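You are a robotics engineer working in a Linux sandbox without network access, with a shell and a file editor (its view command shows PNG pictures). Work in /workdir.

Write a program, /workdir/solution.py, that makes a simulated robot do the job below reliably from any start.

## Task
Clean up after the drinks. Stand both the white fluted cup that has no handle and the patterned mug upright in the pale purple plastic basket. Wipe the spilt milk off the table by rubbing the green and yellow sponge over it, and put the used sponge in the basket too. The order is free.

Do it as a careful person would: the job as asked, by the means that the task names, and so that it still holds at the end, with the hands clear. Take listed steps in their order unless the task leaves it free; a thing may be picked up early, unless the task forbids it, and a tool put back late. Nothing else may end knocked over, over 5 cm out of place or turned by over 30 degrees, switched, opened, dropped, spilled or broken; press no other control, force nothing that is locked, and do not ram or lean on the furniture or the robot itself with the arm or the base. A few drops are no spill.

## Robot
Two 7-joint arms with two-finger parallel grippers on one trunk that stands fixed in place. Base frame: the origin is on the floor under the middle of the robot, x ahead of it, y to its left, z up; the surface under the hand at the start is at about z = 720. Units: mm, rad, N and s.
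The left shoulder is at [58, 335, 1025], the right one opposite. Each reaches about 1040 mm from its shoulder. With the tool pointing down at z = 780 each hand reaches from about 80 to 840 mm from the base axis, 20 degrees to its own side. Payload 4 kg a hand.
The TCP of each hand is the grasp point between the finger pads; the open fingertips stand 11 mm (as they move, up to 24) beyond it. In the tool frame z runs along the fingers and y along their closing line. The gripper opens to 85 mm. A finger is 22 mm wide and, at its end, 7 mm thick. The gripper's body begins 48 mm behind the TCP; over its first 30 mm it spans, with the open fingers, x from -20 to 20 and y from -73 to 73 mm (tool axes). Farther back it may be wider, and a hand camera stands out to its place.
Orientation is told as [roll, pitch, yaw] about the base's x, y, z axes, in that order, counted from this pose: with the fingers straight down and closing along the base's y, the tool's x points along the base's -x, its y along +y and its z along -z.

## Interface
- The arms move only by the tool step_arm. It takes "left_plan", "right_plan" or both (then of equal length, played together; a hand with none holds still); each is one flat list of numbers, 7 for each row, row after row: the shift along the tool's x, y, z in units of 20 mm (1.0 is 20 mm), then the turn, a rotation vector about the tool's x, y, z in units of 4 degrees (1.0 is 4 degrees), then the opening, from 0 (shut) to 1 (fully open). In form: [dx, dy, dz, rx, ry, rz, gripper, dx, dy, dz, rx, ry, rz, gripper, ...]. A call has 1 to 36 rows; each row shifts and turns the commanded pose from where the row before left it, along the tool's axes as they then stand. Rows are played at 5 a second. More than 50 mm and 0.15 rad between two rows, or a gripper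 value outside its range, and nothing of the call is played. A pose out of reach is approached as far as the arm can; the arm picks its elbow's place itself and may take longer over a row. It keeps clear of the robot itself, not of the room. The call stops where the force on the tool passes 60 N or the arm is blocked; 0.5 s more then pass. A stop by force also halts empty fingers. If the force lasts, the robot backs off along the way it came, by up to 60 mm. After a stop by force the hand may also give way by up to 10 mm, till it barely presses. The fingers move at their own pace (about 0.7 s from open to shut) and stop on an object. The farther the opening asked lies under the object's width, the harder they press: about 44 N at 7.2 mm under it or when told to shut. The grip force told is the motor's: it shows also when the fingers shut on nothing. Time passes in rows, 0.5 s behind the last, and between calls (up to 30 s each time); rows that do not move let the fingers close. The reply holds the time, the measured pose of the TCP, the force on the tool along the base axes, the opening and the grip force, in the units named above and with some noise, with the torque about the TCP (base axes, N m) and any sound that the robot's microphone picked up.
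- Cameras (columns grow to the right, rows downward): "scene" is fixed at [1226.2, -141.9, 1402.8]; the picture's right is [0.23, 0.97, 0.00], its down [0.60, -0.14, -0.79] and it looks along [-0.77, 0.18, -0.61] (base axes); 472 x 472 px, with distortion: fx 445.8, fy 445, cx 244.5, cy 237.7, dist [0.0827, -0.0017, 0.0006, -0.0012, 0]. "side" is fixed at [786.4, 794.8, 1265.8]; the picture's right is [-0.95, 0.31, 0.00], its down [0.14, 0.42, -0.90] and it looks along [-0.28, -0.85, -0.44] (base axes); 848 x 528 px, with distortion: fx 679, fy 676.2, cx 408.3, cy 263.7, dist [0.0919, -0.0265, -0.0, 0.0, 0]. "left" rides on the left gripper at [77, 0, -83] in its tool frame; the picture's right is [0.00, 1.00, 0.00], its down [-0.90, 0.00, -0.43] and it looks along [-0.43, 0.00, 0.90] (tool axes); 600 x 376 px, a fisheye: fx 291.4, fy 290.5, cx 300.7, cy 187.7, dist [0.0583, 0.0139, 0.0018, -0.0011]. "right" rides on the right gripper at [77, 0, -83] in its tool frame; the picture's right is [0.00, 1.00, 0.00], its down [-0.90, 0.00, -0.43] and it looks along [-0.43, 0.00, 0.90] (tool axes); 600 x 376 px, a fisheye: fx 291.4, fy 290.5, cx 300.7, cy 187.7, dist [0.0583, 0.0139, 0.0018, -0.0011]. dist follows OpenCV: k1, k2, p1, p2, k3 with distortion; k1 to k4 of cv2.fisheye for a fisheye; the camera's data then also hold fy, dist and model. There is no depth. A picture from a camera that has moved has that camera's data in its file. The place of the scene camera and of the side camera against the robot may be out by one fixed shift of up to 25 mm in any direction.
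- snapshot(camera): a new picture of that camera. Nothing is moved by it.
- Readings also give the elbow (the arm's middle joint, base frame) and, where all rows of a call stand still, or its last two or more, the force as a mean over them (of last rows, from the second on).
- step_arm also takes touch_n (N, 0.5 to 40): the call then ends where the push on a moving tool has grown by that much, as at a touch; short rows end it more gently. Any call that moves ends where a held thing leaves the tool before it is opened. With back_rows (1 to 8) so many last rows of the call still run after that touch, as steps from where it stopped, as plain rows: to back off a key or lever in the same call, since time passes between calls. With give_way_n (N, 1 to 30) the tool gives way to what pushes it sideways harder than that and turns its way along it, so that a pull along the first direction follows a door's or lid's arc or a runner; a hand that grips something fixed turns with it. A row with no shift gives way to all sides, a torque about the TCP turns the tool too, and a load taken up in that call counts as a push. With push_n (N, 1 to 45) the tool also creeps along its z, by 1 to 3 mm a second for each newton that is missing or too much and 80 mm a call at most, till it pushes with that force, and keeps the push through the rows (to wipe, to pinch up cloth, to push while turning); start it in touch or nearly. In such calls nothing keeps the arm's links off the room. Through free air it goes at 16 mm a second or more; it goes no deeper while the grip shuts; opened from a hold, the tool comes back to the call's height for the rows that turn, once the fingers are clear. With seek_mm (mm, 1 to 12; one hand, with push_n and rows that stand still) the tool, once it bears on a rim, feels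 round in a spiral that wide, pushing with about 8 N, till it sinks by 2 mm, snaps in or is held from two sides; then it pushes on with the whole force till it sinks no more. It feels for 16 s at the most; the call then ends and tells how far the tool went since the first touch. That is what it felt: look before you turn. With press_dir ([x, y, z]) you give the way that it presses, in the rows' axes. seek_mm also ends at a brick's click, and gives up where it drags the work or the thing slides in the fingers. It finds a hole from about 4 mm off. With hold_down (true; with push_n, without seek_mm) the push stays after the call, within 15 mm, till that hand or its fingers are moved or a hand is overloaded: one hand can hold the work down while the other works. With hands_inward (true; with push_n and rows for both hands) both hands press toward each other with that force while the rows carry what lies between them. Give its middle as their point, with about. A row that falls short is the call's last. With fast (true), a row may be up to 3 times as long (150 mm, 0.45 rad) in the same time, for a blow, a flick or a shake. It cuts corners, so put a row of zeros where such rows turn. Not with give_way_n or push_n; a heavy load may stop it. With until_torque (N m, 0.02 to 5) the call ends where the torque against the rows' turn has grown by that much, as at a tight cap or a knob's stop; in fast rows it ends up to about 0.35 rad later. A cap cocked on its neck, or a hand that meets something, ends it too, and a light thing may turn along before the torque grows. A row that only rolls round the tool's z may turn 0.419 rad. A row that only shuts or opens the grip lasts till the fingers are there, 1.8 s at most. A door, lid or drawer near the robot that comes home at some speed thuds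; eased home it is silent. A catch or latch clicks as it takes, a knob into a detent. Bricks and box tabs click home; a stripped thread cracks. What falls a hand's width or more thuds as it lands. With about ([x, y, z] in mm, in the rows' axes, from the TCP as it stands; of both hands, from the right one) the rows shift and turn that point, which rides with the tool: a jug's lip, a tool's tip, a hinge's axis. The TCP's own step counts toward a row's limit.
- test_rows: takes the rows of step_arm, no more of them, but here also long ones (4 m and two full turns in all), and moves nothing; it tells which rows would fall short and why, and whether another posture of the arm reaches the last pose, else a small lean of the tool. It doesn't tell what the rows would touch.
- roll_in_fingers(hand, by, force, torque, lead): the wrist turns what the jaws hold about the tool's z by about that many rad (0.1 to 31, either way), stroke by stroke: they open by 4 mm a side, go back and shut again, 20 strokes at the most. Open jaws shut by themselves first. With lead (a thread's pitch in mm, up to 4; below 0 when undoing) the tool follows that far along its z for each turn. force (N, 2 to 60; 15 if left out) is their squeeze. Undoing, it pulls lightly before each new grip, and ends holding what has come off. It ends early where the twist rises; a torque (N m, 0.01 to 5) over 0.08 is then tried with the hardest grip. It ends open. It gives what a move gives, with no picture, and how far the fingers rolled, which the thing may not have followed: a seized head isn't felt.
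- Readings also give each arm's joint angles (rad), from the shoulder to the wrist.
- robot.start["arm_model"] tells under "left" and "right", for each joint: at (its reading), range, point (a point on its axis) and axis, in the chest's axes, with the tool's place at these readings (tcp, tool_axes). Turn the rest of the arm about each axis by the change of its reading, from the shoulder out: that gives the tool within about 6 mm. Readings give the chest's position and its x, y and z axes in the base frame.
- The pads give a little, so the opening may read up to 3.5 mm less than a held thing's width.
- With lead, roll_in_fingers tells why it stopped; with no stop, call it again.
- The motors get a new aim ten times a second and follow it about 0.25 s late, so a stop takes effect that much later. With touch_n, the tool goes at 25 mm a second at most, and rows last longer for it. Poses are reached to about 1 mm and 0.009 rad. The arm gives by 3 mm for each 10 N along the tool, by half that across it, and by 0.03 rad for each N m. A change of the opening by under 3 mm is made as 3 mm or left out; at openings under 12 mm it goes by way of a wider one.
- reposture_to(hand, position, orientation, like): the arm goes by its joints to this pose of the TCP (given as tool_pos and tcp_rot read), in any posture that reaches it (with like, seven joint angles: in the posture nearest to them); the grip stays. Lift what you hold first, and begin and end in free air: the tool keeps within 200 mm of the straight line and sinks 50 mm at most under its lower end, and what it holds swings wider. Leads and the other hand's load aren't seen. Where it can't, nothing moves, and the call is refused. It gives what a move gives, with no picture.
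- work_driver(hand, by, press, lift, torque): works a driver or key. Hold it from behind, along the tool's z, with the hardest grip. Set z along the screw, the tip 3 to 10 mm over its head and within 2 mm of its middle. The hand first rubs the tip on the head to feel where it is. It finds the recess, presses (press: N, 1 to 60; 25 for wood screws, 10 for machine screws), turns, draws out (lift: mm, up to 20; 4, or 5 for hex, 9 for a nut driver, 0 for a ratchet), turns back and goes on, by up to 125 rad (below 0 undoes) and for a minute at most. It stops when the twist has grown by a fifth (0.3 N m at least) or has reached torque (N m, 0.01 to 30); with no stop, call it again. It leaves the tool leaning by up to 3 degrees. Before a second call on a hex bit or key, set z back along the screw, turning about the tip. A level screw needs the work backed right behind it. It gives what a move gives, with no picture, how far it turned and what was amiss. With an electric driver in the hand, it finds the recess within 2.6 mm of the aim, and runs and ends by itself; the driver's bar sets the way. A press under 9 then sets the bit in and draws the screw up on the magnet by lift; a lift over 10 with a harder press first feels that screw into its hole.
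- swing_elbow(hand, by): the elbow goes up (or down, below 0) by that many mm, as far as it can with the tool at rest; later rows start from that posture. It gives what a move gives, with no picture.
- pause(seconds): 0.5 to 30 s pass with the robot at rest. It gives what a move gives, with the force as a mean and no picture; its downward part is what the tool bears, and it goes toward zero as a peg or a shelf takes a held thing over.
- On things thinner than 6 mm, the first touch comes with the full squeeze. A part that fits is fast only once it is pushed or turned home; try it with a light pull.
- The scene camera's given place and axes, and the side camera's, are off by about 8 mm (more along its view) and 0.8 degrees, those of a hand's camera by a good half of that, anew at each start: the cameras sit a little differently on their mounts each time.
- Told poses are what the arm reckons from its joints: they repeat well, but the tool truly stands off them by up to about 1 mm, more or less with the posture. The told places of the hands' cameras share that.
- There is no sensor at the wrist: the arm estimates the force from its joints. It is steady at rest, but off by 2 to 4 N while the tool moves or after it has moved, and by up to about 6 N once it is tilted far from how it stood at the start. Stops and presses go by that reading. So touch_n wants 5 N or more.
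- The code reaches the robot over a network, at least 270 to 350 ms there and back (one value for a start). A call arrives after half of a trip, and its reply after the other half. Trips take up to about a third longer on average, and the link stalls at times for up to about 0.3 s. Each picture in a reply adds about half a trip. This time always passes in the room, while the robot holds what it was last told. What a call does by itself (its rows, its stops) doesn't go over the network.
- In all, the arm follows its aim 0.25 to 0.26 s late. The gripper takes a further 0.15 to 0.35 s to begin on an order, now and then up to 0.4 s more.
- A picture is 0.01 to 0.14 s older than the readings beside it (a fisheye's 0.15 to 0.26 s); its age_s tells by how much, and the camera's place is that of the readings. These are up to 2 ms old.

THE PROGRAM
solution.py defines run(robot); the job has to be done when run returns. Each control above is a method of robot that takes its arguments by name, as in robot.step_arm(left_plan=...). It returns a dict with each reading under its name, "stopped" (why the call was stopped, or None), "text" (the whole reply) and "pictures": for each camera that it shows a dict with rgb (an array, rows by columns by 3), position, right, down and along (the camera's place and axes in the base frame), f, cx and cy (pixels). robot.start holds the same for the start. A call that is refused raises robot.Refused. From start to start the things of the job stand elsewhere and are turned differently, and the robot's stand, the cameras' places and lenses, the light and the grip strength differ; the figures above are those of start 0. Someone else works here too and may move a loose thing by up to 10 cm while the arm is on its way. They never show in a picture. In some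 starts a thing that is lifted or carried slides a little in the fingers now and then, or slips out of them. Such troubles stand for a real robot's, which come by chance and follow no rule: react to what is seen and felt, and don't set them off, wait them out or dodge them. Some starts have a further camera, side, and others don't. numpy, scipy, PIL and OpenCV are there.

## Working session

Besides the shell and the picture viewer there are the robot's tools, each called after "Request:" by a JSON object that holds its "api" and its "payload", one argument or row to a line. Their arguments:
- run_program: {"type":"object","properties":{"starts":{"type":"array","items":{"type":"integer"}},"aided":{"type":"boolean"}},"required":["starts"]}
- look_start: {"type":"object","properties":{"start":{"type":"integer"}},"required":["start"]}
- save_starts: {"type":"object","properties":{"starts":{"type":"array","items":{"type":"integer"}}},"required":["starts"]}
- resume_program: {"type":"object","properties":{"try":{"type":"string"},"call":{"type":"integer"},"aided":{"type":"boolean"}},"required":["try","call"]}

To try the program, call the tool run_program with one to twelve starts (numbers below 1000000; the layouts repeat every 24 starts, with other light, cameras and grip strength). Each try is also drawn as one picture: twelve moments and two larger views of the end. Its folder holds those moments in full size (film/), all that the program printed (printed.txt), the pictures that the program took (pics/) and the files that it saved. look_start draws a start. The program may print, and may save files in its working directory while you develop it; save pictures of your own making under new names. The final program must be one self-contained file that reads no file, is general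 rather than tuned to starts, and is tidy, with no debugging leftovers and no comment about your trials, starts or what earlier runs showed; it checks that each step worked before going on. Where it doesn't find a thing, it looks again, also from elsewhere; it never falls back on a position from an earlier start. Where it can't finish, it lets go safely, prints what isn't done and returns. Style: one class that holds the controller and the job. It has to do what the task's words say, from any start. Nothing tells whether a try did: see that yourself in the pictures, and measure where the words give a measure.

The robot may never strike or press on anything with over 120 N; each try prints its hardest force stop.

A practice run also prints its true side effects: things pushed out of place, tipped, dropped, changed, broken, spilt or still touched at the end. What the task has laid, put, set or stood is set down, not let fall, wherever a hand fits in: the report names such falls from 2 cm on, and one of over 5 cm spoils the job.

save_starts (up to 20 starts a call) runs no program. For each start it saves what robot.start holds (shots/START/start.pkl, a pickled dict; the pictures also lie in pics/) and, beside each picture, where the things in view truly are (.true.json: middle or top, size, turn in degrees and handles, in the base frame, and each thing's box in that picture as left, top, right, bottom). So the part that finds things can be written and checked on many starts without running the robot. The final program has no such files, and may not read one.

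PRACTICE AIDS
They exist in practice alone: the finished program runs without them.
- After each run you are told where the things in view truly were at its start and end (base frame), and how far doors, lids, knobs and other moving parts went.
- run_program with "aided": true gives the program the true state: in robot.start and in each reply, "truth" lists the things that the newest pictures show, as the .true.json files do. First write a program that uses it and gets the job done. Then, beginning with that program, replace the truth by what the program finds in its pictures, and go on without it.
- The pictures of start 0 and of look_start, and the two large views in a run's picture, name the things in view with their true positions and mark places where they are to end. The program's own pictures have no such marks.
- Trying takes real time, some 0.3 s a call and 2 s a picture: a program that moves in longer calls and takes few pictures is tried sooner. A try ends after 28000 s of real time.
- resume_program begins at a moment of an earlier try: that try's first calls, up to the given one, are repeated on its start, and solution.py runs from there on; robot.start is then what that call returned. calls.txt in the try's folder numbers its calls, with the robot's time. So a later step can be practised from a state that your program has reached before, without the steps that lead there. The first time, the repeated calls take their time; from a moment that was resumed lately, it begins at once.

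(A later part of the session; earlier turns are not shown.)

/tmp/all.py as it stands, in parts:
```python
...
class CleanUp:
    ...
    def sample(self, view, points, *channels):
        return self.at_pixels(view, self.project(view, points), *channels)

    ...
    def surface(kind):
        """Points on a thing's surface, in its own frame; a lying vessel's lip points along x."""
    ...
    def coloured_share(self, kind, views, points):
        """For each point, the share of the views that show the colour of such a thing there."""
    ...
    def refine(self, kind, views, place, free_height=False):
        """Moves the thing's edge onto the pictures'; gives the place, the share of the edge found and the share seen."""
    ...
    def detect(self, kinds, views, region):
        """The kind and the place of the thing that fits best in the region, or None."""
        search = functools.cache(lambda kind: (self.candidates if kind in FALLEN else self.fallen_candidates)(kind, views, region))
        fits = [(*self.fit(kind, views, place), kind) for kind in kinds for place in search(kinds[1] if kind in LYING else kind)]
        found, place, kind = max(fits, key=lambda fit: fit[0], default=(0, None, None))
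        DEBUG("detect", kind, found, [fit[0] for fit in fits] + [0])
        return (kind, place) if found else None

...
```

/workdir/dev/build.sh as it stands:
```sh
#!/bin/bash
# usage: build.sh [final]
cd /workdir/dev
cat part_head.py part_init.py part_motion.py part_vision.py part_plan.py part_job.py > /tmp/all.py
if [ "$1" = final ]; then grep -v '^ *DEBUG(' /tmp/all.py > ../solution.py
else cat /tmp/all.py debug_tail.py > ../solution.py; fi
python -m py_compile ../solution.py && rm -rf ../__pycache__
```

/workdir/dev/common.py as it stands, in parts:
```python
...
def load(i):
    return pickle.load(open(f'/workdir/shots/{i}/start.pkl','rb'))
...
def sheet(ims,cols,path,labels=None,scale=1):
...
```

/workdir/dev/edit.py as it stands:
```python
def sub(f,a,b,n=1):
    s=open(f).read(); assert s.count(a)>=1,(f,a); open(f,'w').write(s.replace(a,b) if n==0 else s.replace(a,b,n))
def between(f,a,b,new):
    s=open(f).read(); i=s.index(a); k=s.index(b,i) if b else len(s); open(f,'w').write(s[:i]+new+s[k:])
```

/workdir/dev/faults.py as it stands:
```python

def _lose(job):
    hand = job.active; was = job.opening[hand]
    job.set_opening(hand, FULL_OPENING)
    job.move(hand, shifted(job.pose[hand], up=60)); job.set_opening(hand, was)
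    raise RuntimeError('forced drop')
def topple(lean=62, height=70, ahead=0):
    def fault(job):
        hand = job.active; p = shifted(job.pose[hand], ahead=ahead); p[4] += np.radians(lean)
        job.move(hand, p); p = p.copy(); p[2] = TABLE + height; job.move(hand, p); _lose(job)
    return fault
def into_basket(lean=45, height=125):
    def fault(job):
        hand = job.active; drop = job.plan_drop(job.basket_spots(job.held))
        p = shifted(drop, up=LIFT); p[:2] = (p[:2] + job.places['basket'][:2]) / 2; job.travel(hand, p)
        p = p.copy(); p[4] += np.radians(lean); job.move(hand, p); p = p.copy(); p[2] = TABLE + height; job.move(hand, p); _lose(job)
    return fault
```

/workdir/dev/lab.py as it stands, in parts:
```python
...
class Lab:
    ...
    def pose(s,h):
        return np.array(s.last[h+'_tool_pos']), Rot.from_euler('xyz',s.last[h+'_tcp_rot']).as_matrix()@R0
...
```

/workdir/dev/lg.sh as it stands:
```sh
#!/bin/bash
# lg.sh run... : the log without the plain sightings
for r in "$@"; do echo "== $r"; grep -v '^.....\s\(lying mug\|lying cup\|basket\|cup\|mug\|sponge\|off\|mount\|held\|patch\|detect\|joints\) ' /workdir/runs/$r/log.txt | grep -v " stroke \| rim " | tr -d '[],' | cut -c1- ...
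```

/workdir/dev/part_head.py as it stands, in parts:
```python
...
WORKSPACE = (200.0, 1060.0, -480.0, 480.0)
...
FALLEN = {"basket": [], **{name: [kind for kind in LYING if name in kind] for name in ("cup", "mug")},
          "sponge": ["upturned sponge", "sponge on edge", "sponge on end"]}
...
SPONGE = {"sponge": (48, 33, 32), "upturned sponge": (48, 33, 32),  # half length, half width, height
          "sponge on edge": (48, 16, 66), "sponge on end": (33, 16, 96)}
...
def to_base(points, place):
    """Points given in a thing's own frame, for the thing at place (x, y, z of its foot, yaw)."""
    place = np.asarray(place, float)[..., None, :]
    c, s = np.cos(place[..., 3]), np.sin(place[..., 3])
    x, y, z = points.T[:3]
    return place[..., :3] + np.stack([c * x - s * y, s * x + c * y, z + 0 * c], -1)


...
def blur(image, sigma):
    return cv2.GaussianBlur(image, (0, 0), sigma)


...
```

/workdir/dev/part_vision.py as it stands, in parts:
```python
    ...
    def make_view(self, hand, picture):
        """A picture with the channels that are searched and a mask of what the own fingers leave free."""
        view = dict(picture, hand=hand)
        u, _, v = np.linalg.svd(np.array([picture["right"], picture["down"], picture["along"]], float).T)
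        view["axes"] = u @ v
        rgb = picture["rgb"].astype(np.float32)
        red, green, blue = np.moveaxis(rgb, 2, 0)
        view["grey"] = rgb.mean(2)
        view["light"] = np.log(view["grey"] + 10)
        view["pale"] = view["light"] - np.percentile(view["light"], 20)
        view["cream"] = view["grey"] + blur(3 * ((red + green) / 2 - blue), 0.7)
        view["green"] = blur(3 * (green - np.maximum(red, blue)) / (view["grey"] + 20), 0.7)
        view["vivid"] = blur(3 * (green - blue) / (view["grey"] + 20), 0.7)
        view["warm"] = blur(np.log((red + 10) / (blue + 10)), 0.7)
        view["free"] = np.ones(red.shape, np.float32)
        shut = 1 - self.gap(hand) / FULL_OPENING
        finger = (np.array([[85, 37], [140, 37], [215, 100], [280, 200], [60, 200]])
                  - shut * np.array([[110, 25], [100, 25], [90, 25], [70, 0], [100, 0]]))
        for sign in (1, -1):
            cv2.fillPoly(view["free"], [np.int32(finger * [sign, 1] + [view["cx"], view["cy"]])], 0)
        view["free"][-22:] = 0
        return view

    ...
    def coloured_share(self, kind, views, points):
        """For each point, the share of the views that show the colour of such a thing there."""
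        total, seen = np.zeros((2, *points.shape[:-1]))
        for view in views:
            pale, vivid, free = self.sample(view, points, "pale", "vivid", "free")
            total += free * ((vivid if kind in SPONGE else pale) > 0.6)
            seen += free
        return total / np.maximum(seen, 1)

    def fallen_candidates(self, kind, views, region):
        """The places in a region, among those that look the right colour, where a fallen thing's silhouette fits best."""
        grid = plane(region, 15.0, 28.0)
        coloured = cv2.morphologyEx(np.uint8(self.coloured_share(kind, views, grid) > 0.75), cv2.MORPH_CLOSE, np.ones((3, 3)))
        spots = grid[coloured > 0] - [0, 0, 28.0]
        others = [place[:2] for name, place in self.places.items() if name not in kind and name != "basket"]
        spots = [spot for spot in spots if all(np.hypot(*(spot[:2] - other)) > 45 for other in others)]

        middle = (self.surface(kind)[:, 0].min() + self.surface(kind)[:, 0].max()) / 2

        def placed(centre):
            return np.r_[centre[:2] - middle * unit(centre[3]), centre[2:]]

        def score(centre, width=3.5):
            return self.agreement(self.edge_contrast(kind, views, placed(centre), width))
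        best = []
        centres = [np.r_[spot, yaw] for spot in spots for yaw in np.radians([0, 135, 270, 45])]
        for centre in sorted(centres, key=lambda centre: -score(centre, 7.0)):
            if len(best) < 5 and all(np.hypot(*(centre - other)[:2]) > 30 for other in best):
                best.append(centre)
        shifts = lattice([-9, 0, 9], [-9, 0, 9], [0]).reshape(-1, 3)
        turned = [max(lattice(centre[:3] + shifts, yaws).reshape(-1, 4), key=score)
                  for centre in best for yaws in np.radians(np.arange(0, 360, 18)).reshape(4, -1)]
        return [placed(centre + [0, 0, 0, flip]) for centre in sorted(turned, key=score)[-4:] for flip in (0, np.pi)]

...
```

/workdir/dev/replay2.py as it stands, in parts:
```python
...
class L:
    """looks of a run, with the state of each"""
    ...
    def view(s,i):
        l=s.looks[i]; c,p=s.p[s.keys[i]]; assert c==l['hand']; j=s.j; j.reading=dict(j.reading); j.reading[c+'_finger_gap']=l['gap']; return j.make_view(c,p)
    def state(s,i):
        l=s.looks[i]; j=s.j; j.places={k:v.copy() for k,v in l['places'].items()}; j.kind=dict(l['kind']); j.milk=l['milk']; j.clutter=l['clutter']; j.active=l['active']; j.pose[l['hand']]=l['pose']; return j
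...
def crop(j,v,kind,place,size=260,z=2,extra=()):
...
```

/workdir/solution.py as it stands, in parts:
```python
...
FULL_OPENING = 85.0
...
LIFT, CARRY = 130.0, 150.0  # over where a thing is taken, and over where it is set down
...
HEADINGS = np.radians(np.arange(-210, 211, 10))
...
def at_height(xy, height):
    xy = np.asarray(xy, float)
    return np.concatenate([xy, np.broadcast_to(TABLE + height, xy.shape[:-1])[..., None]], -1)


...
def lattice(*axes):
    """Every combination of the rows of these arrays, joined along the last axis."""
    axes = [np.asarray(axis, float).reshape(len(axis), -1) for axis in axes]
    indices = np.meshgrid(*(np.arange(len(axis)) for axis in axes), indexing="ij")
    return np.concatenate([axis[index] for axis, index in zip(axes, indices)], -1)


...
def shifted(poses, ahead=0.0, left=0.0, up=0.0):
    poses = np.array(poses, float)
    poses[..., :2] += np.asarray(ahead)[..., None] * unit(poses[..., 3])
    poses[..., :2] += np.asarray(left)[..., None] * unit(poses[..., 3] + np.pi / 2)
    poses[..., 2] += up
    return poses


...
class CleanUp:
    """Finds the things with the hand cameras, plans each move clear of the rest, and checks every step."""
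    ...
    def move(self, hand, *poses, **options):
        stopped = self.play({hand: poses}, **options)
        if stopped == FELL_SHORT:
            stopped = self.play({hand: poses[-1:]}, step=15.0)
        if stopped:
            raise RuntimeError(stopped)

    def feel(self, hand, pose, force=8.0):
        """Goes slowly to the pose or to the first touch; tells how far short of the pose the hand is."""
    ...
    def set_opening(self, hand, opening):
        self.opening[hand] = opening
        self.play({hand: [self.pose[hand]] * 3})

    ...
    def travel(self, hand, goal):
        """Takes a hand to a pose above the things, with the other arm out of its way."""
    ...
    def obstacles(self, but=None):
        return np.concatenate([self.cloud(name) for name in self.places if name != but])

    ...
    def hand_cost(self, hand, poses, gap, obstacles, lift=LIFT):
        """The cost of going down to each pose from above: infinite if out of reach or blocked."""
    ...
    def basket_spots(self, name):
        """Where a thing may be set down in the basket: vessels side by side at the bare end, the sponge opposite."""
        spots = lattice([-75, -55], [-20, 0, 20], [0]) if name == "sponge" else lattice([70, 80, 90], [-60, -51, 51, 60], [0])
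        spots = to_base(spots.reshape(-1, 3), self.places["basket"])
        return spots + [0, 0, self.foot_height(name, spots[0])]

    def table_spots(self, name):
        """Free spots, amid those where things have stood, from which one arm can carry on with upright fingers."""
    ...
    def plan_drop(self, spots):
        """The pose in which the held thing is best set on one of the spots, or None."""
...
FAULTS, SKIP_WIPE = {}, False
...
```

Request:
{"api": "run_program", "payload": {
  "starts": [48,43,42,44]
}}

```text
start 48: the program ran to its end; ended at 294 s after 107 calls; force stops 0; side effects: none; picture: runs/024_start48/film.png
truly, at the start (base frame, mm): white fluted cup middle [665.0, 170.0, 757.0], turned 175.0 degrees; plastic basket top [328.0, -89.0, 723.0], turned 4.0 degrees; patterned mug middle [812.0, -173.0, 763.0], turned 169.0 degrees; sponge middle [595.0, 269.0, 736.0]; plastic basket middle [328.0, -89.0, 771.0], turned 4.0 degrees; zip bag middle [347.0, -40.0, 726.0], its own corners [[254.0, 29.0, 727.0], [264.0, -122.0, 726.0], [435.0, -110.0, 724.0], [423.0, 42.0, 725.0]], 100% lying open; large paper tissue middle [323.0, -64.0, 725.0], its own corners [[260.0, -27.0, 727.0], [269.0, -114.0, 726.0], [386.0, -102.0, 725.0], [377.0, -15.0, 724.0]], 100% lying open; small paper tissue middle [312.0, -21.0, 724.0], its own corners [[265.0, 5.0, 725.0], [274.0, -59.0, 724.0], [359.0, -48.0, 724.0], [351.0, 16.0, 724.0]], 100% lying open; tiny off-white bottle cap middle [565.0, 400.0, 764.0], turned 90.0 degrees
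truly, at the end (base frame, mm): white fluted cup middle [392.0, -159.0, 760.0], turned 174.0 degrees; plastic basket top [328.0, -89.0, 723.0], turned 4.0 degrees; patterned mug middle [273.0, -147.0, 766.0], turned 124.0 degrees; sponge middle [348.0, -32.0, 742.0]; plastic basket middle [328.0, -89.0, 771.0], turned 4.0 degrees; small pink-lidded box lid middle [390.0, 620.0, 761.0], turned 62.0 degrees; small pink-lidded box middle [390.0, 620.0, 741.0], turned 62.0 degrees; drinking glass middle [330.0, 450.0, 772.0], turned 90.0 degrees; tiny off-white bottle cap middle [565.0, 400.0, 764.0], turned 90.0 degrees; kettle lid middle [579.0, 852.0, 923.0], turned to -0.0 degrees (shut 0.0, open 85.0); small purple bottle cap middle [655.0, 690.0, 786.0], turned 90.0 degrees; tiny off-white bottle middle [565.0, 400.0, 744.0], turned 90.0 degrees; small blue stapler arm middle [395.0, 760.0, 741.0], turned to -0.0 degrees (shut 0.0, open 13.0); small purple bottle middle [655.0, 690.0, 755.0], turned 90.0 degrees; small blue stapler middle [395.0, 760.0, 730.0], turned 125.0 degrees; black mesh pen cup middle [285.0, 760.0, 769.0], turned 90.0 degrees
truly, parts that move: steel stapler arm turns from 0 (shut) to 13 (open) degrees: -0 at the start, -0 to -0 on the way, -0 at the end; table cutlery drawer slides from 0 (shut) to 280 (open) mm: 0 at the start, 0 to 0 on the way, 0 at the end; kettle lid turns from 0 (shut) to 85 (open) degrees: -0 at the start, -0 to -0 on the way, -0 at the end; small blue stapler arm turns from 0 (shut) to 13 (open) degrees: -0 at the start, -0 to -0 on the way, -0 at the end
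Done.

start 43: the program ran to its end; ended at 337 s after 121 calls; force stops 0; side effects: none; picture: runs/024_start43/film.png
truly, at the start (base frame, mm): white fluted cup middle [586.0, 266.0, 757.0], turned 14.0 degrees; plastic basket top [434.0, -155.0, 723.0], turned 82.0 degrees; patterned mug middle [948.0, -117.0, 763.0], turned -119.0 degrees; sponge middle [933.0, 39.0, 736.0]; plastic basket middle [434.0, -155.0, 771.0], turned 82.0 degrees; large paper tissue middle [410.0, -155.0, 725.0], its own corners [[360.0, -208.0, 727.0], [446.0, -218.0, 726.0], [460.0, -101.0, 725.0], [374.0, -91.0, 724.0]], 100% lying open; zip bag middle [391.0, -126.0, 726.0], its own corners [[304.0, -202.0, 727.0], [454.0, -224.0, 726.0], [478.0, -55.0, 724.0], [328.0, -34.0, 725.0]], 100% lying open; small paper tissue middle [366.0, -156.0, 724.0], its own corners [[329.0, -196.0, 725.0], [394.0, -202.0, 724.0], [402.0, -116.0, 724.0], [337.0, -110.0, 724.0]], 100% lying open; tiny off-white bottle cap middle [615.0, 350.0, 764.0], turned 90.0 degrees; drinking glass middle [380.0, 400.0, 772.0], turned 90.0 degrees
truly, at the end (base frame, mm): white fluted cup middle [512.0, -115.0, 760.0], turned 11.0 degrees; plastic basket top [434.0, -155.0, 723.0], turned 82.0 degrees; patterned mug middle [484.0, -207.0, 766.0], turned 148.0 degrees; sponge middle [384.0, -126.0, 742.0]; plastic basket middle [434.0, -155.0, 771.0], turned 82.0 degrees; small pink-lidded box lid middle [440.0, 570.0, 761.0], turned 62.0 degrees; small pink-lidded box middle [440.0, 570.0, 741.0], turned 62.0 degrees; kettle lid middle [629.0, 802.0, 923.0], turned to -0.0 degrees (shut 0.0, open 85.0); drinking glass middle [380.0, 400.0, 772.0], turned 90.0 degrees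; small blue stapler arm middle [445.0, 710.0, 741.0], turned to -0.0 degrees (shut 0.0, open 13.0); black mesh pen cup middle [335.0, 710.0, 769.0], turned 90.0 degrees; small blue stapler middle [445.0, 710.0, 730.0], turned 125.0 degrees; small purple bottle cap middle [705.0, 640.0, 786.0], turned 90.0 degrees; tiny off-white bottle cap middle [615.0, 350.0, 764.0], turned 90.0 degrees; small purple bottle middle [705.0, 640.0, 755.0], turned 90.0 degrees; steel kettle middle [630.0, 822.0, 831.0], turned 90.0 degrees
truly, parts that move: steel stapler arm turns from 0 (shut) to 13 (open) degrees: -0 at the start, -0 to -0 on the way, -0 at the end; table cutlery drawer slides from 0 (shut) to 280 (open) mm: 0 at the start, 0 to 0 on the way, 0 at the end; small blue stapler arm turns from 0 (shut) to 13 (open) degrees: -0 at the start, -0 to -0 on the way, -0 at the end; kettle lid turns from 0 (shut) to 85 (open) degrees: -0 at the start, -0 to -0 on the way, -0 at the end
Done.

start 42: the program ran to its end; ended at 296 s after 110 calls; force stops 0; side effects: none; picture: runs/024_start42/film.png
truly, at the start (base frame, mm): white fluted cup middle [580.0, 234.0, 757.0], turned 39.0 degrees; plastic basket top [378.0, -50.0, 723.0], turned 4.0 degrees; patterned mug middle [940.0, -112.0, 763.0], turned 135.0 degrees; sponge middle [836.0, 339.0, 736.0]; plastic basket middle [378.0, -50.0, 771.0], turned 4.0 degrees; drinking glass middle [380.0, 400.0, 772.0], turned 90.0 degrees; tiny off-white bottle cap middle [615.0, 350.0, 764.0], turned 90.0 degrees; large paper tissue middle [373.0, -26.0, 725.0], its own corners [[310.0, 11.0, 727.0], [319.0, -76.0, 726.0], [436.0, -63.0, 725.0], [427.0, 23.0, 724.0]], 100% lying open; zip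 bag middle [397.0, -2.0, 726.0], its own corners [[303.0, 67.0, 727.0], [315.0, -84.0, 726.0], [485.0, -71.0, 724.0], [473.0, 80.0, 725.0]], 100% lying open; small paper tissue middle [362.0, 17.0, 724.0], its own corners [[315.0, 43.0, 725.0], [323.0, -21.0, 724.0], [409.0, -10.0, 724.0], [400.0, 55.0, 724.0]], 100% lying open; tiny off-white bottle middle [615.0, 350.0, 744.0], turned 90.0 degrees
truly, at the end (base frame, mm): white fluted cup middle [434.0, -114.0, 760.0], turned 39.0 degrees; plastic basket top [378.0, -50.0, 723.0], turned 4.0 degrees; patterned mug middle [324.0, -109.0, 766.0], turned 125.0 degrees; sponge middle [357.0, 8.0, 743.0]; plastic basket middle [378.0, -50.0, 771.0], turned 4.0 degrees; small pink-lidded box lid middle [440.0, 570.0, 761.0], turned 62.0 degrees; small pink-lidded box middle [440.0, 570.0, 741.0], turned 62.0 degrees; kettle lid middle [629.0, 802.0, 923.0], turned to -0.0 degrees (shut 0.0, open 85.0); drinking glass middle [380.0, 400.0, 772.0], turned 90.0 degrees; small blue stapler arm middle [445.0, 710.0, 741.0], turned to -0.0 degrees (shut 0.0, open 13.0); black mesh pen cup middle [335.0, 710.0, 769.0], turned 90.0 degrees; small blue stapler middle [445.0, 710.0, 730.0], turned 125.0 degrees; small purple bottle cap middle [705.0, 640.0, 786.0], turned 90.0 degrees; tiny off-white bottle cap middle [615.0, 350.0, 764.0], turned 90.0 degrees; small purple bottle middle [705.0, 640.0, 755.0], turned 90.0 degrees; steel kettle middle [630.0, 822.0, 831.0], turned 90.0 degrees
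truly, parts that move: steel stapler arm turns from 0 (shut) to 13 (open) degrees: -0 at the start, -0 to -0 on the way, -0 at the end; table cutlery drawer slides from 0 (shut) to 280 (open) mm: 0 at the start, 0 to 0 on the way, 0 at the end; kettle lid turns from 0 (shut) to 85 (open) degrees: -0 at the start, -0 to -0 on the way, -0 at the end; small blue stapler arm turns from 0 (shut) to 13 (open) degrees: -0 at the start, -0 to -0 on the way, -0 at the end; table stationery drawer slides from 0 (shut) to 280 (open) mm: 0 at the start, 0 to 0 on the way, 0 at the end
Done.

start 44: the program ran to its end; ended at 287 s after 103 calls; force stops 0; side effects: none; picture: runs/024_start44/film.png
truly, at the start (base frame, mm): white fluted cup middle [447.0, 324.0, 757.0], turned 73.0 degrees; plastic basket top [343.0, -77.0, 723.0], turned 10.0 degrees; patterned mug middle [842.0, -163.0, 763.0], turned -155.0 degrees; sponge middle [813.0, 256.0, 736.0]; plastic basket middle [343.0, -77.0, 771.0], turned 10.0 degrees; tiny off-white bottle cap middle [565.0, 400.0, 764.0], turned 90.0 degrees; tiny off-white bottle middle [565.0, 400.0, 744.0], turned 90.0 degrees; drinking glass middle [330.0, 450.0, 772.0], turned 90.0 degrees; steel stapler middle [664.0, 426.0, 729.0], turned 65.0 degrees; steel stapler arm middle [678.0, 420.0, 728.0], turned to -0.0 degrees (shut 0.0, open 13.0); large paper tissue middle [335.0, -53.0, 725.0], its own corners [[269.0, -23.0, 727.0], [286.0, -108.0, 726.0], [402.0, -83.0, 725.0], [384.0, 1.0, 724.0]], 100% lying open; zip bag middle [356.0, -26.0, 726.0], its own corners [[256.0, 33.0, 727.0], [283.0, -116.0, 726.0], [452.0, -85.0, 724.0], [424.0, 64.0, 725.0]], 100% lying open; small paper tissue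 middle [320.0, -11.0, 724.0], its own corners [[270.0, 10.0, 725.0], [285.0, -53.0, 724.0], [369.0, -33.0, 724.0], [354.0, 30.0, 724.0]], 100% lying open; small pink-lidded box lid middle [390.0, 620.0, 761.0], turned 62.0 degrees; small pink-lidded box middle [390.0, 620.0, 741.0], turned 62.0 degrees
truly, at the end (base frame, mm): white fluted cup middle [307.0, -155.0, 760.0], turned 42.0 degrees; plastic basket top [343.0, -77.0, 723.0], turned 10.0 degrees; patterned mug middle [392.0, -137.0, 766.0], turned 154.0 degrees; sponge middle [333.0, -24.0, 743.0]; plastic basket middle [343.0, -77.0, 771.0], turned 10.0 degrees; small pink-lidded box lid middle [390.0, 620.0, 761.0], turned 62.0 degrees; small pink-lidded box middle [390.0, 620.0, 741.0], turned 62.0 degrees; drinking glass middle [330.0, 450.0, 772.0], turned 90.0 degrees; tiny off-white bottle cap middle [565.0, 400.0, 764.0], turned 90.0 degrees; kettle lid middle [579.0, 852.0, 923.0], turned to -0.0 degrees (shut 0.0, open 85.0); small purple bottle cap middle [655.0, 690.0, 786.0], turned 90.0 degrees; tiny off-white bottle middle [565.0, 400.0, 744.0], turned 90.0 degrees; small blue stapler arm middle [395.0, 760.0, 741.0], turned to -0.0 degrees (shut 0.0, open 13.0); small purple bottle middle [655.0, 690.0, 755.0], turned 90.0 degrees; small blue stapler middle [395.0, 760.0, 730.0], turned 125.0 degrees; black mesh pen cup middle [285.0, 760.0, 769.0], turned 90.0 degrees
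truly, parts that move: steel stapler arm turns from 0 (shut) to 13 (open) degrees: -0 at the start, -0 to -0 on the way, -0 at the end; kettle lid turns from 0 (shut) to 85 (open) degrees: -0 at the start, -0 to -0 on the way, -0 at the end; small blue stapler arm turns from 0 (shut) to 13 (open) degrees: -0 at the start, -0 to -0 on the way, -0 at the end
Done.
```

```bash
cd /workdir/dev; ./lg.sh 024_start48 | head -16; grep -h untangle ../runs/024_*/log.txt; cat > jt.py <<'E'
import pickle,sys,glob,os,numpy as np
np.set_printoptions(precision=2,suppress=True,linewidth=150)
for d in sorted(glob.glob('/workdir/runs/%s_*'%sys.argv[1])):
    J=pickle.load(open(d+'/joints.pkl','rb')); o=[]
    for h in ('left','right'):
        q=np.array([j[3] for j in J if j[1]==h]); o.append('%s j0<%.1f j1>%.2f j2<%.1f j4<%.1f j5 %.1f..%.1f j6<%.1f'%(h[0],abs(q[:,0]).max(),q[:,1].min(),abs(q[:,2]).max(),abs(q[:,4]).max(),q[:,5].min(),q[:,5].max(),abs(q[:,6]).max()))
    print(os.path.basename(d)[4:],*o,sep=' | ')
E
python jt.py 024
```

```text
== 024_start48
 11.6 survey 551.2 152.1 720.5 1167
 11.6 pick cup left 665.2 170.8 769.0 -30.0 8.0
 34.0 gripped 70.4 24.9
 36.1 drop cup left 385.4 -155.2 772.0 -30.0 8.0
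 47.4 touch 3.52 70.0 0.2 3.1 -1.5
 50.8 pick mug right 830.2 -174.9 779.0 20.0 24.0
 71.9 gripped 75.7 24.3
 74.0 drop mug right 680.0 120.0 779.0 20.0 24.0
 83.8 touch 4.06 73.9 -0.3 -0.7 -0.4
 87.4 pick mug left 680.1 119.9 779.0 20.0 0.0
107.3 gripped 74.4 24.9
109.3 drop mug left 283.6 -162.1 782.0 -30.0 0.0
120.3 touch 3.46 72.8 -1.1 1.3 1.3
124.1 pick sponge left 594.1 269.5 752.0 -5.17 0.0
140.1 gripped 30.4 11.6
  0.0 untangle left [2.29, -0.83, 1.36, 1.66, 0.81, 1.66, 2.21]
start42 | l j0<1.0 j1>0.16 j2<0.6 j4<0.4 j5 0.5..1.6 j6<2.0 | r j0<1.5 j1>0.22 j2<1.4 j4<0.7 j5 0.6..1.7 j6<1.7
start43 | l j0<1.0 j1>0.17 j2<0.4 j4<0.3 j5 0.6..1.6 j6<1.6 | r j0<1.4 j1>0.19 j2<1.1 j4<0.9 j5 0.3..1.6 j6<1.7
start44 | l j0<2.3 j1>-0.83 j2<1.4 j4<0.8 j5 0.4..1.7 j6<2.2 | r j0<1.8 j1>0.16 j2<0.8 j4<0.3 j5 0.2..1.6 j6<1.8
start48 | l j0<1.0 j1>0.17 j2<0.8 j4<0.4 j5 0.6..1.6 j6<1.4 | r j0<0.7 j1>0.16 j2<0.7 j4<0.3 j5 0.7..1.6 j6<1.4
```

```bash
cd /workdir/dev; cat >> faults.py <<'E'
def slide(by=32):
    def fault(job):
        hand = job.active; was = job.opening[hand]; top = job.pose[hand].copy()
        job.feel(hand, shifted(top, up=-LIFT - 8), 6.0); job.set_opening(hand, FULL_OPENING)
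        job.move(hand, shifted(job.pose[hand], up=by), step=10.0); job.set_opening(hand, was); job.move(hand, top, step=25.0)
    return fault
def abort():
    def fault(job):
        hand = job.active; drop = job.plan_drop(job.basket_spots(job.held))
        if drop is not None: job.travel(hand, shifted(drop, up=CARRY))
        raise RuntimeError('forced abort')
    return fault
def sponge_over(lean=85, height=85):
    def fault(job):
        hand = job.active; spot = job.table_spots('sponge')[0]
        poses = lattice([at_height(spot[:2], height)], HEADINGS, np.radians([lean, lean - 10, lean - 20])).reshape(-1, 5)
        cost = job.hand_cost(hand, poses, FULL_OPENING, job.obstacles()) - 20 * poses[:, 4] + 0.1 * abs(poses[:, 3] - job.pose[hand][3])
        p = poses[cost.argmin()]; job.travel(hand, shifted(p, up=LIFT)); job.move(hand, p); _lose(job)
    return fault
E
./build.sh; cat faults.py >> ../solution.py; cat >> ../solution.py <<'E'
FAULTS.update(cup=slide(34), mug=abort(), rub=sponge_over())
_rub = CleanUp.rub
def _stop(self): raise SystemError
CleanUp.rub = _stop
E
```

```text
(no output)
```

Request:
{"api": "run_program", "payload": {
  "starts": [6,21,15]
}}

```text
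start 6: the program ran to its end; ended at 376 s after 184 calls; force stops 0; side effects: sponge was laid on the spill, not wiped over it; sponge was let fall 3 cm into its place; picture: runs/025_start6/film.png
truly, at the start (base frame, mm): white fluted cup middle [699.0, 119.0, 757.0], turned 62.0 degrees; plastic basket top [385.0, -201.0, 723.0], turned 85.0 degrees; patterned mug middle [705.0, -304.0, 763.0], turned 89.0 degrees; sponge middle [556.0, 218.0, 736.0]; plastic basket middle [385.0, -201.0, 771.0], turned 85.0 degrees; large paper tissue middle [361.0, -202.0, 725.0], its own corners [[315.0, -259.0, 727.0], [401.0, -263.0, 726.0], [407.0, -145.0, 725.0], [320.0, -141.0, 724.0]], 100% lying open; tiny off-white bottle cap middle [565.0, 300.0, 764.0], turned 90.0 degrees; small paper tissue middle [317.0, -207.0, 724.0], its own corners [[283.0, -249.0, 725.0], [348.0, -250.0, 724.0], [350.0, -165.0, 724.0], [285.0, -163.0, 724.0]], 100% lying open; zip bag middle [340.0, -175.0, 726.0], its own corners [[258.0, -257.0, 727.0], [409.0, -269.0, 726.0], [422.0, -98.0, 724.0], [271.0, -87.0, 725.0]], 100% lying open; drinking glass middle [330.0, 350.0, 772.0], turned 90.0 degrees; tiny off-white bottle middle [565.0, 300.0, 744.0], turned 90.0 degrees
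truly, at the end (base frame, mm): white fluted cup middle [462.0, -154.0, 760.0], turned 62.0 degrees; plastic basket top [385.0, -201.0, 723.0], turned 85.0 degrees; patterned mug middle [444.0, -242.0, 766.0], turned 119.0 degrees; sponge middle [682.0, 156.0, 767.0]; plastic basket middle [385.0, -201.0, 771.0], turned 85.0 degrees; small pink-lidded box lid middle [390.0, 520.0, 761.0], turned 62.0 degrees; small pink-lidded box middle [390.0, 520.0, 741.0], turned 62.0 degrees; small purple bottle cap middle [655.0, 590.0, 786.0], turned 90.0 degrees; small blue stapler arm middle [395.0, 660.0, 741.0], turned to -0.0 degrees (shut 0.0, open 13.0); small blue stapler middle [395.0, 660.0, 730.0], turned 125.0 degrees; steel kettle middle [580.0, 772.0, 831.0], turned 90.0 degrees; black mesh pen cup middle [285.0, 660.0, 769.0], turned 90.0 degrees; small purple bottle middle [655.0, 590.0, 755.0], turned 90.0 degrees; drinking glass middle [330.0, 350.0, 772.0], turned 90.0 degrees; kettle base middle [580.0, 750.0, 733.0], turned 90.0 degrees; tiny off-white bottle cap middle [565.0, 300.0, 764.0], turned 90.0 degrees
truly, parts that move: steel stapler arm turns from 0 (shut) to 13 (open) degrees: -0 at the start, -0 to -0 on the way, -0 at the end; table cutlery drawer slides from 0 (shut) to 280 (open) mm: 0 at the start, 0 to 0 on the way, 0 at the end; small blue stapler arm turns from 0 (shut) to 13 (open) degrees: -0 at the start, -0 to -0 on the way, -0 at the end
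Trouble: forced abort
Trouble: forced drop
Can't see: sponge
Can't see: sponge
Can't see: sponge
Can't see: sponge
Can't see: sponge
Can't see: sponge
Can't see: sponge
Can't see: sponge
Can't see: sponge
Can't see: sponge
Can't see: sponge
Not done: milk, sponge

start 21: the program ran to its end; ended at 258 s after 114 calls; force stops 0; side effects: sponge is still touched; sponge was laid on the spill, not wiped over it; picture: runs/025_start21/film.png
truly, at the start (base frame, mm): white fluted cup middle [576.0, -50.0, 757.0], turned 17.0 degrees; plastic basket top [800.0, 202.0, 723.0], turned 77.0 degrees; patterned mug middle [369.0, 50.0, 763.0], turned -179.0 degrees; sponge middle [497.0, -207.0, 736.0]; plastic basket middle [800.0, 202.0, 771.0], turned 77.0 degrees; steel stapler arm middle [572.0, -319.0, 728.0], turned to -0.0 degrees (shut 0.0, open 13.0); steel stapler middle [586.0, -326.0, 729.0], turned -115.0 degrees; tiny off-white bottle cap middle [685.0, -300.0, 764.0], turned -90.0 degrees; tiny off-white bottle middle [685.0, -300.0, 744.0], turned -90.0 degrees
truly, at the end (base frame, mm): white fluted cup middle [882.0, 237.0, 760.0], turned 17.0 degrees; plastic basket top [800.0, 202.0, 723.0], turned 77.0 degrees; patterned mug middle [848.0, 150.0, 766.0], turned 120.0 degrees; sponge middle [562.0, -119.0, 895.0]; plastic basket middle [800.0, 202.0, 771.0], turned 77.0 degrees; tiny off-white bottle cap middle [685.0, -300.0, 764.0], turned -90.0 degrees; steel stapler arm middle [572.0, -319.0, 728.0], turned to -0.0 degrees (shut 0.0, open 13.0); steel stapler middle [586.0, -326.0, 729.0], turned -115.0 degrees; tiny off-white bottle middle [685.0, -300.0, 744.0], turned -90.0 degrees; small purple bottle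 cap middle [595.0, -590.0, 786.0], turned -90.0 degrees; kettle lid middle [671.0, -752.0, 923.0], turned to -0.0 degrees (shut 0.0, open 85.0); small purple bottle middle [595.0, -590.0, 755.0], turned -90.0 degrees; kettle switch middle [670.0, -848.0, 922.0], turned to -0.0 degrees (shut 0.0, open 12.0); steel kettle middle [670.0, -772.0, 831.0], turned -90.0 degrees; small paper tissue middle [730.0, 206.0, 724.0], its own corners [[691.0, 169.0, 725.0], [755.0, 158.0, 724.0], [769.0, 243.0, 724.0], [705.0, 254.0, 724.0]], 100% lying open; kettle base middle [670.0, -750.0, 733.0], turned -90.0 degrees
truly, parts that move: steel stapler arm turns from 0 (shut) to 13 (open) degrees: -0 at the start, -0 to -0 on the way, -0 at the end; kettle lid turns from 0 (shut) to 85 (open) degrees: -0 at the start, -0 to -0 on the way, -0 at the end; kettle switch turns from 0 (shut) to 12 (open) degrees: -0 at the start, -0 to -0 on the way, -0 at the end
Trouble: forced abort
Trouble: forced drop
Can't see: sponge

start 15: the program ran to its end; ended at 305 s after 141 calls; force stops 0; side effects: sponge is still touched; sponge was laid on the spill, not wiped over it; picture: runs/025_start15/film.png
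truly, at the start (base frame, mm): white fluted cup middle [429.0, 145.0, 757.0], turned 168.0 degrees; plastic basket top [372.0, -174.0, 723.0], turned 90.0 degrees; patterned mug middle [631.0, -163.0, 763.0], turned 78.0 degrees; sponge middle [856.0, 130.0, 736.0]; plastic basket middle [372.0, -174.0, 771.0], turned 90.0 degrees; tiny off-white bottle cap middle [565.0, 350.0, 764.0], turned 90.0 degrees; large paper tissue middle [348.0, -178.0, 725.0], its own corners [[307.0, -238.0, 727.0], [394.0, -235.0, 726.0], [389.0, -117.0, 725.0], [303.0, -120.0, 724.0]], 100% lying open; zip bag middle [325.0, -152.0, 726.0], its own corners [[250.0, -241.0, 727.0], [401.0, -240.0, 726.0], [401.0, -69.0, 724.0], [249.0, -70.0, 725.0]], 100% lying open; small paper tissue middle [305.0, -185.0, 724.0], its own corners [[274.0, -230.0, 725.0], [339.0, -227.0, 724.0], [335.0, -141.0, 724.0], [270.0, -144.0, 724.0]], 100% lying open; drinking glass middle [330.0, 400.0, 772.0], turned 90.0 degrees; tiny off-white bottle middle [565.0, 350.0, 744.0], turned 90.0 degrees
truly, at the end (base frame, mm): white fluted cup middle [445.0, -123.0, 760.0], turned 163.0 degrees; plastic basket top [372.0, -174.0, 723.0], turned 90.0 degrees; patterned mug middle [428.0, -232.0, 766.0], turned -155.0 degrees; sponge middle [640.0, -120.0, 855.0]; plastic basket middle [372.0, -174.0, 771.0], turned 90.0 degrees; small pink-lidded box lid middle [390.0, 570.0, 761.0], turned 62.0 degrees; kettle lid middle [579.0, 802.0, 923.0], turned to -0.0 degrees (shut 0.0, open 85.0); small pink-lidded box middle [390.0, 570.0, 741.0], turned 62.0 degrees; small purple bottle cap middle [655.0, 640.0, 786.0], turned 90.0 degrees; large paper tissue middle [348.0, -178.0, 725.0], its own corners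 [[307.0, -238.0, 727.0], [394.0, -235.0, 726.0], [389.0, -117.0, 725.0], [303.0, -120.0, 724.0]], 100% lying open; small blue stapler arm middle [395.0, 710.0, 741.0], turned to -0.0 degrees (shut 0.0, open 13.0); drinking glass middle [330.0, 400.0, 772.0], turned 90.0 degrees; zip bag middle [325.0, -152.0, 726.0], its own corners [[250.0, -241.0, 727.0], [401.0, -240.0, 726.0], [401.0, -69.0, 724.0], [249.0, -70.0, 725.0]], 100% lying open; small blue stapler middle [395.0, 710.0, 730.0], turned 125.0 degrees; small purple bottle middle [655.0, 640.0, 755.0], turned 90.0 degrees; tiny off-white bottle cap middle [565.0, 350.0, 764.0], turned 90.0 degrees
truly, parts that move: steel stapler arm turns from 0 (shut) to 13 (open) degrees: -0 at the start, -0 to -0 on the way, -0 at the end; kettle lid turns from 0 (shut) to 85 (open) degrees: -0 at the start, -0 to -0 on the way, -0 at the end; small blue stapler arm turns from 0 (shut) to 13 (open) degrees: -0 at the start, -0 to -0 on the way, -0 at the end
Trouble: stopped in row 5 (left hand): the held thing left the tool; the commanded pose is now the measured one
Trouble: forced abort
Trouble: stopped in row 5 (right hand): the held thing left the tool; the commanded pose is now the measured one
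Trouble: forced drop
```

```bash
cd /workdir/dev; W=120 ./lg.sh 025_start6 | head -24; W=120 ./lg.sh 025_start21 | tail -12;  W=120 ./lg.sh 025_start15; cat > t25.py <<'E'
from replay2 import *
ims=[]
for run,c in (('025_start6',(682,156)),):
    r=L(run); n=len(r.looks)
    for k in range(n-6,n):
        v=r.view(k); im=crop(r.j,v,'sponge on end',np.array([*c,720,0.]))
        if im is not None: ims.append(im)
r=L('025_start21'); 
ts=[l['time'] for l in r.looks]; print(ts)
sheet(ims,6,'a.png',None,0.9)
E
./build.sh; python t25.py
```

```text
== 025_start6
 12.4 survey 551.1 51.8 720.5 954
 12.4 pick cup left 698.9 119.0 769.0 50.0 8.0
 35.6 gripped 71.6 36.8
 51.6 drop cup left 459.6 -155.7 772.0 50.0 8.0
 61.6 touch 35.4 72.8 -0.3 0.7 1.3
 65.8 pick mug right 705.7 -320.1 779.0 -90.0 8.0
 85.8 gripped 73.6 36.8
 91.1 TROUBLE forced abort
 91.1 drop mug right 680.0 -180.0 779.0 -60.0 8.0
101.7 touch 1.53 73.6 0.1 0.2 -1.4
119.5 survey 551.1 51.8 720.5 1009
119.5 pick mug right 679.5 -181.2 779.0 -60.0 8.0
137.6 gripped 74.0 36.5
139.7 drop mug right 450.5 -257.5 782.0 -60.0 8.0
150.6 touch 1.18 74.0 0.6 0.9 -2.5
154.6 pick sponge left 555.1 216.7 752.0 85.5 0.0
173.3 gripped 29.6 14.2
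186.0 TROUBLE forced drop
204.4 survey 551.1 51.8 720.5 554
219.7 survey 551.1 51.8 720.5 1880
238.7 survey 551.1 51.8 720.5 1690
254.0 survey 551.1 51.8 720.5 613
268.7 survey 551.1 51.8 720.5 2025
119.2 survey 699.3 -52.2 720.5 1019
119.2 pick mug left 502.4 -33.0 779.0 10.0 30.0
137.8 gripped 74.8 30.2
140.0 drop mug left 856.6 136.2 782.0 -30.0 30.0
156.3 touch 0.92 74.8 0.1 1.8 1.0
160.1 pick sponge left 497.4 -207.1 750.9 -118.1 16.0
175.3 gripped 31.1 12.2
190.7 TROUBLE forced drop
209.4 survey 699.3 -52.2 720.5 1103
229.6 survey 699.3 -52.2 720.5 1106
229.6 pick sponge on end left 564.4 -118.1 783.4 -60.6 24.0
255.6 gripped 17.6 15.6
== 025_start15
 12.2 survey 552.7 101.8 720.5 958
 12.2 pick cup left 430.7 145.3 769.0 60.0 8.0
 35.1 gripped 70.7 25.1
 36.8 TROUBLE stopped in row 5 (left hand): the held thing left the tool; the commanded pose is now the measured one
 54.2 survey 552.7 101.8 720.5 338
 54.2 pick cup left 430.9 143.6 769.0 60.0 8.0
 73.2 gripped 69.9 25.0
 90.0 drop cup left 443.1 -123.4 772.0 60.0 8.0
 99.2 touch 33.9 70.7 1.9 -0.7 0.6
102.8 pick mug right 628.4 -179.4 779.0 50.0 0.0
122.8 gripped 74.1 24.3
127.9 TROUBLE forced abort
127.9 drop mug right 650.0 -150.0 779.0 120.0 0.0
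137.8 touch 0.93 74.1 -0.6 -0.2 0.0
154.5 survey 552.7 101.8 720.5 193
154.5 pick mug right 654.1 -150.8 779.0 0.0 0.0
172.4 gripped 74.9 24.8
174.3 TROUBLE stopped in row 5 (right hand): the held thing left the tool; the commanded pose is now the measured one
190.5 survey 552.7 101.8 720.5 964
190.5 pick mug right 657.7 -151.8 779.0 0.0 0.0
210.3 gripped 74.9 24.8
212.5 drop mug right 442.9 -225.3 782.0 60.0 0.0
223.5 touch 2.2 74.9 0.0 0.3 -0.3
226.7 pick sponge left 858.1 129.8 750.4 -24.0 24.0
248.9 gripped 29.6 12.1
262.9 TROUBLE forced drop
280.0 survey 552.7 101.8 720.5 407
280.0 pick sponge right 638.2 -120.3 751.4 76.3 8.0
302.4 gripped 29.6 12.8
[3.5, 3.5, 8.3, 8.3, 12.2, 12.2, 24.4, 27.0, 54.0, 57.0, 68.9, 73.5, 76.1, 104.3, 109.4, 109.4, 114.9, 114.9, 119.2, 119.2, 127.0, 130.4, 143.2, 145.6, 160.1, 165.2, 167.6, 200.8, 200.8, 205.7, 205.7, 209.4, 209.4, 220.5, 220.5, 225.3, 225.3, 229.6, 229.6, 244.2]
```

View /workdir/dev/a.png

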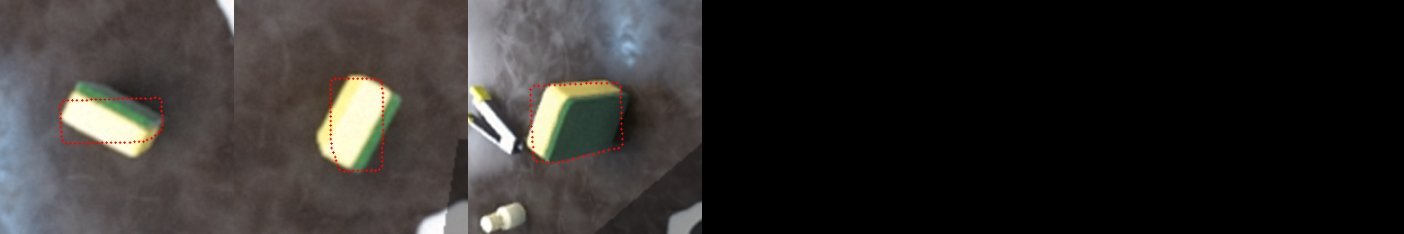

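```bash
cd /workdir/dev; cat > t26.py <<'E'
from replay2 import *
ims=[]
for run,c,ts in (('025_start6',(682,156),(204.4,219.7,238.7)),('025_start21',(564,-118),(209.4,229.6))):
    r=L(run)
    for t in ts:
        i=max(k for k in range(len(r.looks)) if r.looks[k]['time']<t+0.1 and r.looks[k]['time']>t-3); i-= (r.looks[i-2]['time']==r.looks[i]['time'])
        vs=[r.view(k) for k in range(i-5,i+1)]; j=r.state(i); j.places.pop('sponge',None); kind='sponge on end'
        p,f,s=max((j.refine(kind,vs,np.array([*c,720,a])) for a in np.arange(0,3.1,.4)),key=lambda x:x[1])
        cs=j.coloured_share(kind,vs,to_base(j.surface(kind),[p])).mean()
        t0=time.time(); d=j.detect(FALLEN['sponge'],vs,WORKSPACE)
        print(run,t,p,'f%.2f s%.2f c%.2f'%(f,s,cs),d,'%.0fs'%(time.time()-t0))
        if t in (204.4,209.4):
            for v in vs:
                w=dict(v,rgb=np.dstack([np.uint8(np.clip(v['vivid']*170,0,255))]*3)); im=crop(j,w,kind,p,200)
                if im is not None and j.sample(v,p[None,None,:3],'free')[0].min()>0.5: ims.append(im)
sheet(ims,7,'a.png',None,1.0)
E
python t26.py
```

```text
025_start6 204.4 [682.76 158.47 720.    -0.52] f0.90 s2.45 c0.56 None 0s
025_start6 219.7 [683.41 158.58 720.     2.64] f0.81 s3.00 c0.46 None 4s
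025_start6 238.7 [682.71 157.74 720.     2.61] f0.87 s3.00 c0.48 None 0s
025_start21 209.4 [ 564.26 -118.82  720.      2.11] f0.85 s3.07 c0.74 None 5s
025_start21 229.6 [ 564.39 -118.15  720.      2.09] f0.89 s3.85 c0.84 ('sponge on end', array([ 564.39, -118.13,  720.  ,    2.08])) 7s
```

View /workdir/dev/a.png

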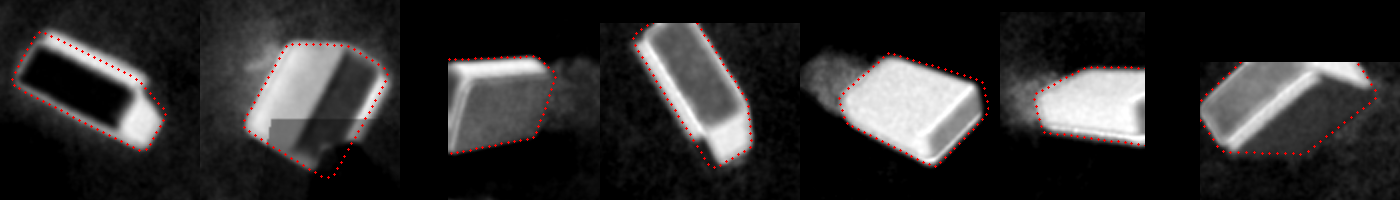

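```bash
cd /workdir/dev; python - <<'E'
from edit import *
f='part_vision.py'
sub(f,'''        view["vivid"] = blur(3 * (green - blue) / (view["grey"] + 20), 0.7)
''','''        vivid = blur(3 * (green - blue) / (view["grey"] + 20), 0.7)
        view["vivid"] = np.where(green > 240, cv2.dilate(vivid, np.ones((31, 31))), vivid)  # burnt-out yellow looks white
''')
sub(f,'free * ((vivid if kind in SPONGE else pale) > 0.6)','free * (vivid > 0.45 if kind in SPONGE else pale > 0.6)')
sub(f,'self.coloured_share(kind, views, grid) > 0.75','self.coloured_share(kind, views, grid) > 0.7')
E
./build.sh; python t26.py; grep -n -B1 -A3 " 186.0 \| 190.7 " ../runs/025_start6/calls.txt ../runs/025_start21/calls.txt
```

```text
025_start6 204.4 [681.33 159.32 720.    -0.52] f0.89 s2.43 c0.88 ('sponge on end', array([681.51, 159.43, 720.  ,  -0.53])) 7s
025_start6 219.7 [679.77 154.21 720.     2.63] f0.76 s3.00 c0.70 ('sponge on end', array([679.73, 154.22, 720.  ,  -0.51])) 5s
025_start6 238.7 [681.3  156.09 720.    -0.41] f0.83 s2.95 c0.81 ('sponge on end', array([680.21, 156.41, 720.  ,   2.52])) 6s
025_start21 209.4 [ 564.27 -118.83  720.      2.11] f0.85 s3.07 c0.82 ('sponge on end', array([ 564.22, -118.77,  720.  ,    2.11])) 6s
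025_start21 229.6 [ 564.4  -118.01  720.      2.08] f0.90 s3.85 c0.89 ('sponge on end', array([ 564.34, -118.08,  720.  ,    2.09])) 7s
../runs/025_start6/calls.txt-81-81 183.7 s step_arm
../runs/025_start6/calls.txt:82:82 186.0 s step_arm
../runs/025_start6/calls.txt-83-83 188.4 s step_arm
../runs/025_start6/calls.txt-84-84 189.4 s step_arm
../runs/025_start6/calls.txt-85-85 195.0 s step_arm
--
../runs/025_start21/calls.txt-85-85 188.4 s step_arm
../runs/025_start21/calls.txt:86:86 190.7 s step_arm
../runs/025_start21/calls.txt-87-87 193.1 s step_arm
../runs/025_start21/calls.txt-88-88 194.2 s step_arm
../runs/025_start21/calls.txt-89-89 200.8 s step_arm
```

Request:
{"api": "resume_program", "payload": {
  "try": "025_start6",
  "call": 84
}}

```text
start 6: the program ran to its end; ended at 770 s after 204 calls; force stops 0; side effects: none; picture: runs/026_start6/film.png
truly, at the start (base frame, mm): white fluted cup middle [699.0, 119.0, 757.0], turned 62.0 degrees; plastic basket top [385.0, -201.0, 723.0], turned 85.0 degrees; patterned mug middle [705.0, -304.0, 763.0], turned 89.0 degrees; sponge middle [556.0, 218.0, 736.0]; plastic basket middle [385.0, -201.0, 771.0], turned 85.0 degrees; large paper tissue middle [361.0, -202.0, 725.0], its own corners [[315.0, -259.0, 727.0], [401.0, -263.0, 726.0], [407.0, -145.0, 725.0], [320.0, -141.0, 724.0]], 100% lying open; tiny off-white bottle cap middle [565.0, 300.0, 764.0], turned 90.0 degrees; small paper tissue middle [317.0, -207.0, 724.0], its own corners [[283.0, -249.0, 725.0], [348.0, -250.0, 724.0], [350.0, -165.0, 724.0], [285.0, -163.0, 724.0]], 100% lying open; zip bag middle [340.0, -175.0, 726.0], its own corners [[258.0, -257.0, 727.0], [409.0, -269.0, 726.0], [422.0, -98.0,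 724.0], [271.0, -87.0, 725.0]], 100% lying open; drinking glass middle [330.0, 350.0, 772.0], turned 90.0 degrees; tiny off-white bottle middle [565.0, 300.0, 744.0], turned 90.0 degrees
truly, at the end (base frame, mm): white fluted cup middle [462.0, -154.0, 760.0], turned 62.0 degrees; plastic basket top [385.0, -201.0, 723.0], turned 85.0 degrees; patterned mug middle [444.0, -242.0, 766.0], turned 119.0 degrees; sponge middle [678.0, 124.0, 767.0]; plastic basket middle [385.0, -201.0, 771.0], turned 85.0 degrees; small pink-lidded box lid middle [390.0, 520.0, 761.0], turned 62.0 degrees; small pink-lidded box middle [390.0, 520.0, 741.0], turned 62.0 degrees; small purple bottle cap middle [655.0, 590.0, 786.0], turned 90.0 degrees; small blue stapler arm middle [395.0, 660.0, 741.0], turned to -0.0 degrees (shut 0.0, open 13.0); small blue stapler middle [395.0, 660.0, 730.0], turned 125.0 degrees; steel kettle middle [580.0, 772.0, 831.0], turned 90.0 degrees; black mesh pen cup middle [285.0, 660.0, 769.0], turned 90.0 degrees; small purple bottle middle [655.0, 590.0, 755.0], turned 90.0 degrees; drinking glass middle [330.0, 350.0, 772.0], turned 90.0 degrees; kettle base middle [580.0, 750.0, 733.0], turned 90.0 degrees; tiny off-white bottle cap middle [565.0, 300.0, 764.0], turned 90.0 degrees
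truly, parts that move: steel stapler arm turns from 0 (shut) to 13 (open) degrees: -0 at the start, -0 to -0 on the way, -0 at the end; table cutlery drawer slides from 0 (shut) to 280 (open) mm: 0 at the start, 0 to 0 on the way, 0 at the end; kettle lid turns from 0 (shut) to 85 (open) degrees: -0 at the start, -0 to -0 on the way, -0 at the end; small blue stapler arm turns from 0 (shut) to 13 (open) degrees: -0 at the start, -0 to -0 on the way, -0 at the end; kettle switch turns from 0 (shut) to 12 (open) degrees: -0 at the start, -0 to -0 on the way, -0 at the end
Trouble: the sponge found no footing where it was to stand
Trouble: the sponge found no footing where it was to stand
Trouble: the sponge found no footing where it was to stand
Trouble: the sponge found no footing where it was to stand
Trouble: the sponge found no footing where it was to stand
Trouble: the sponge found no footing where it was to stand
Not done: sponge
```

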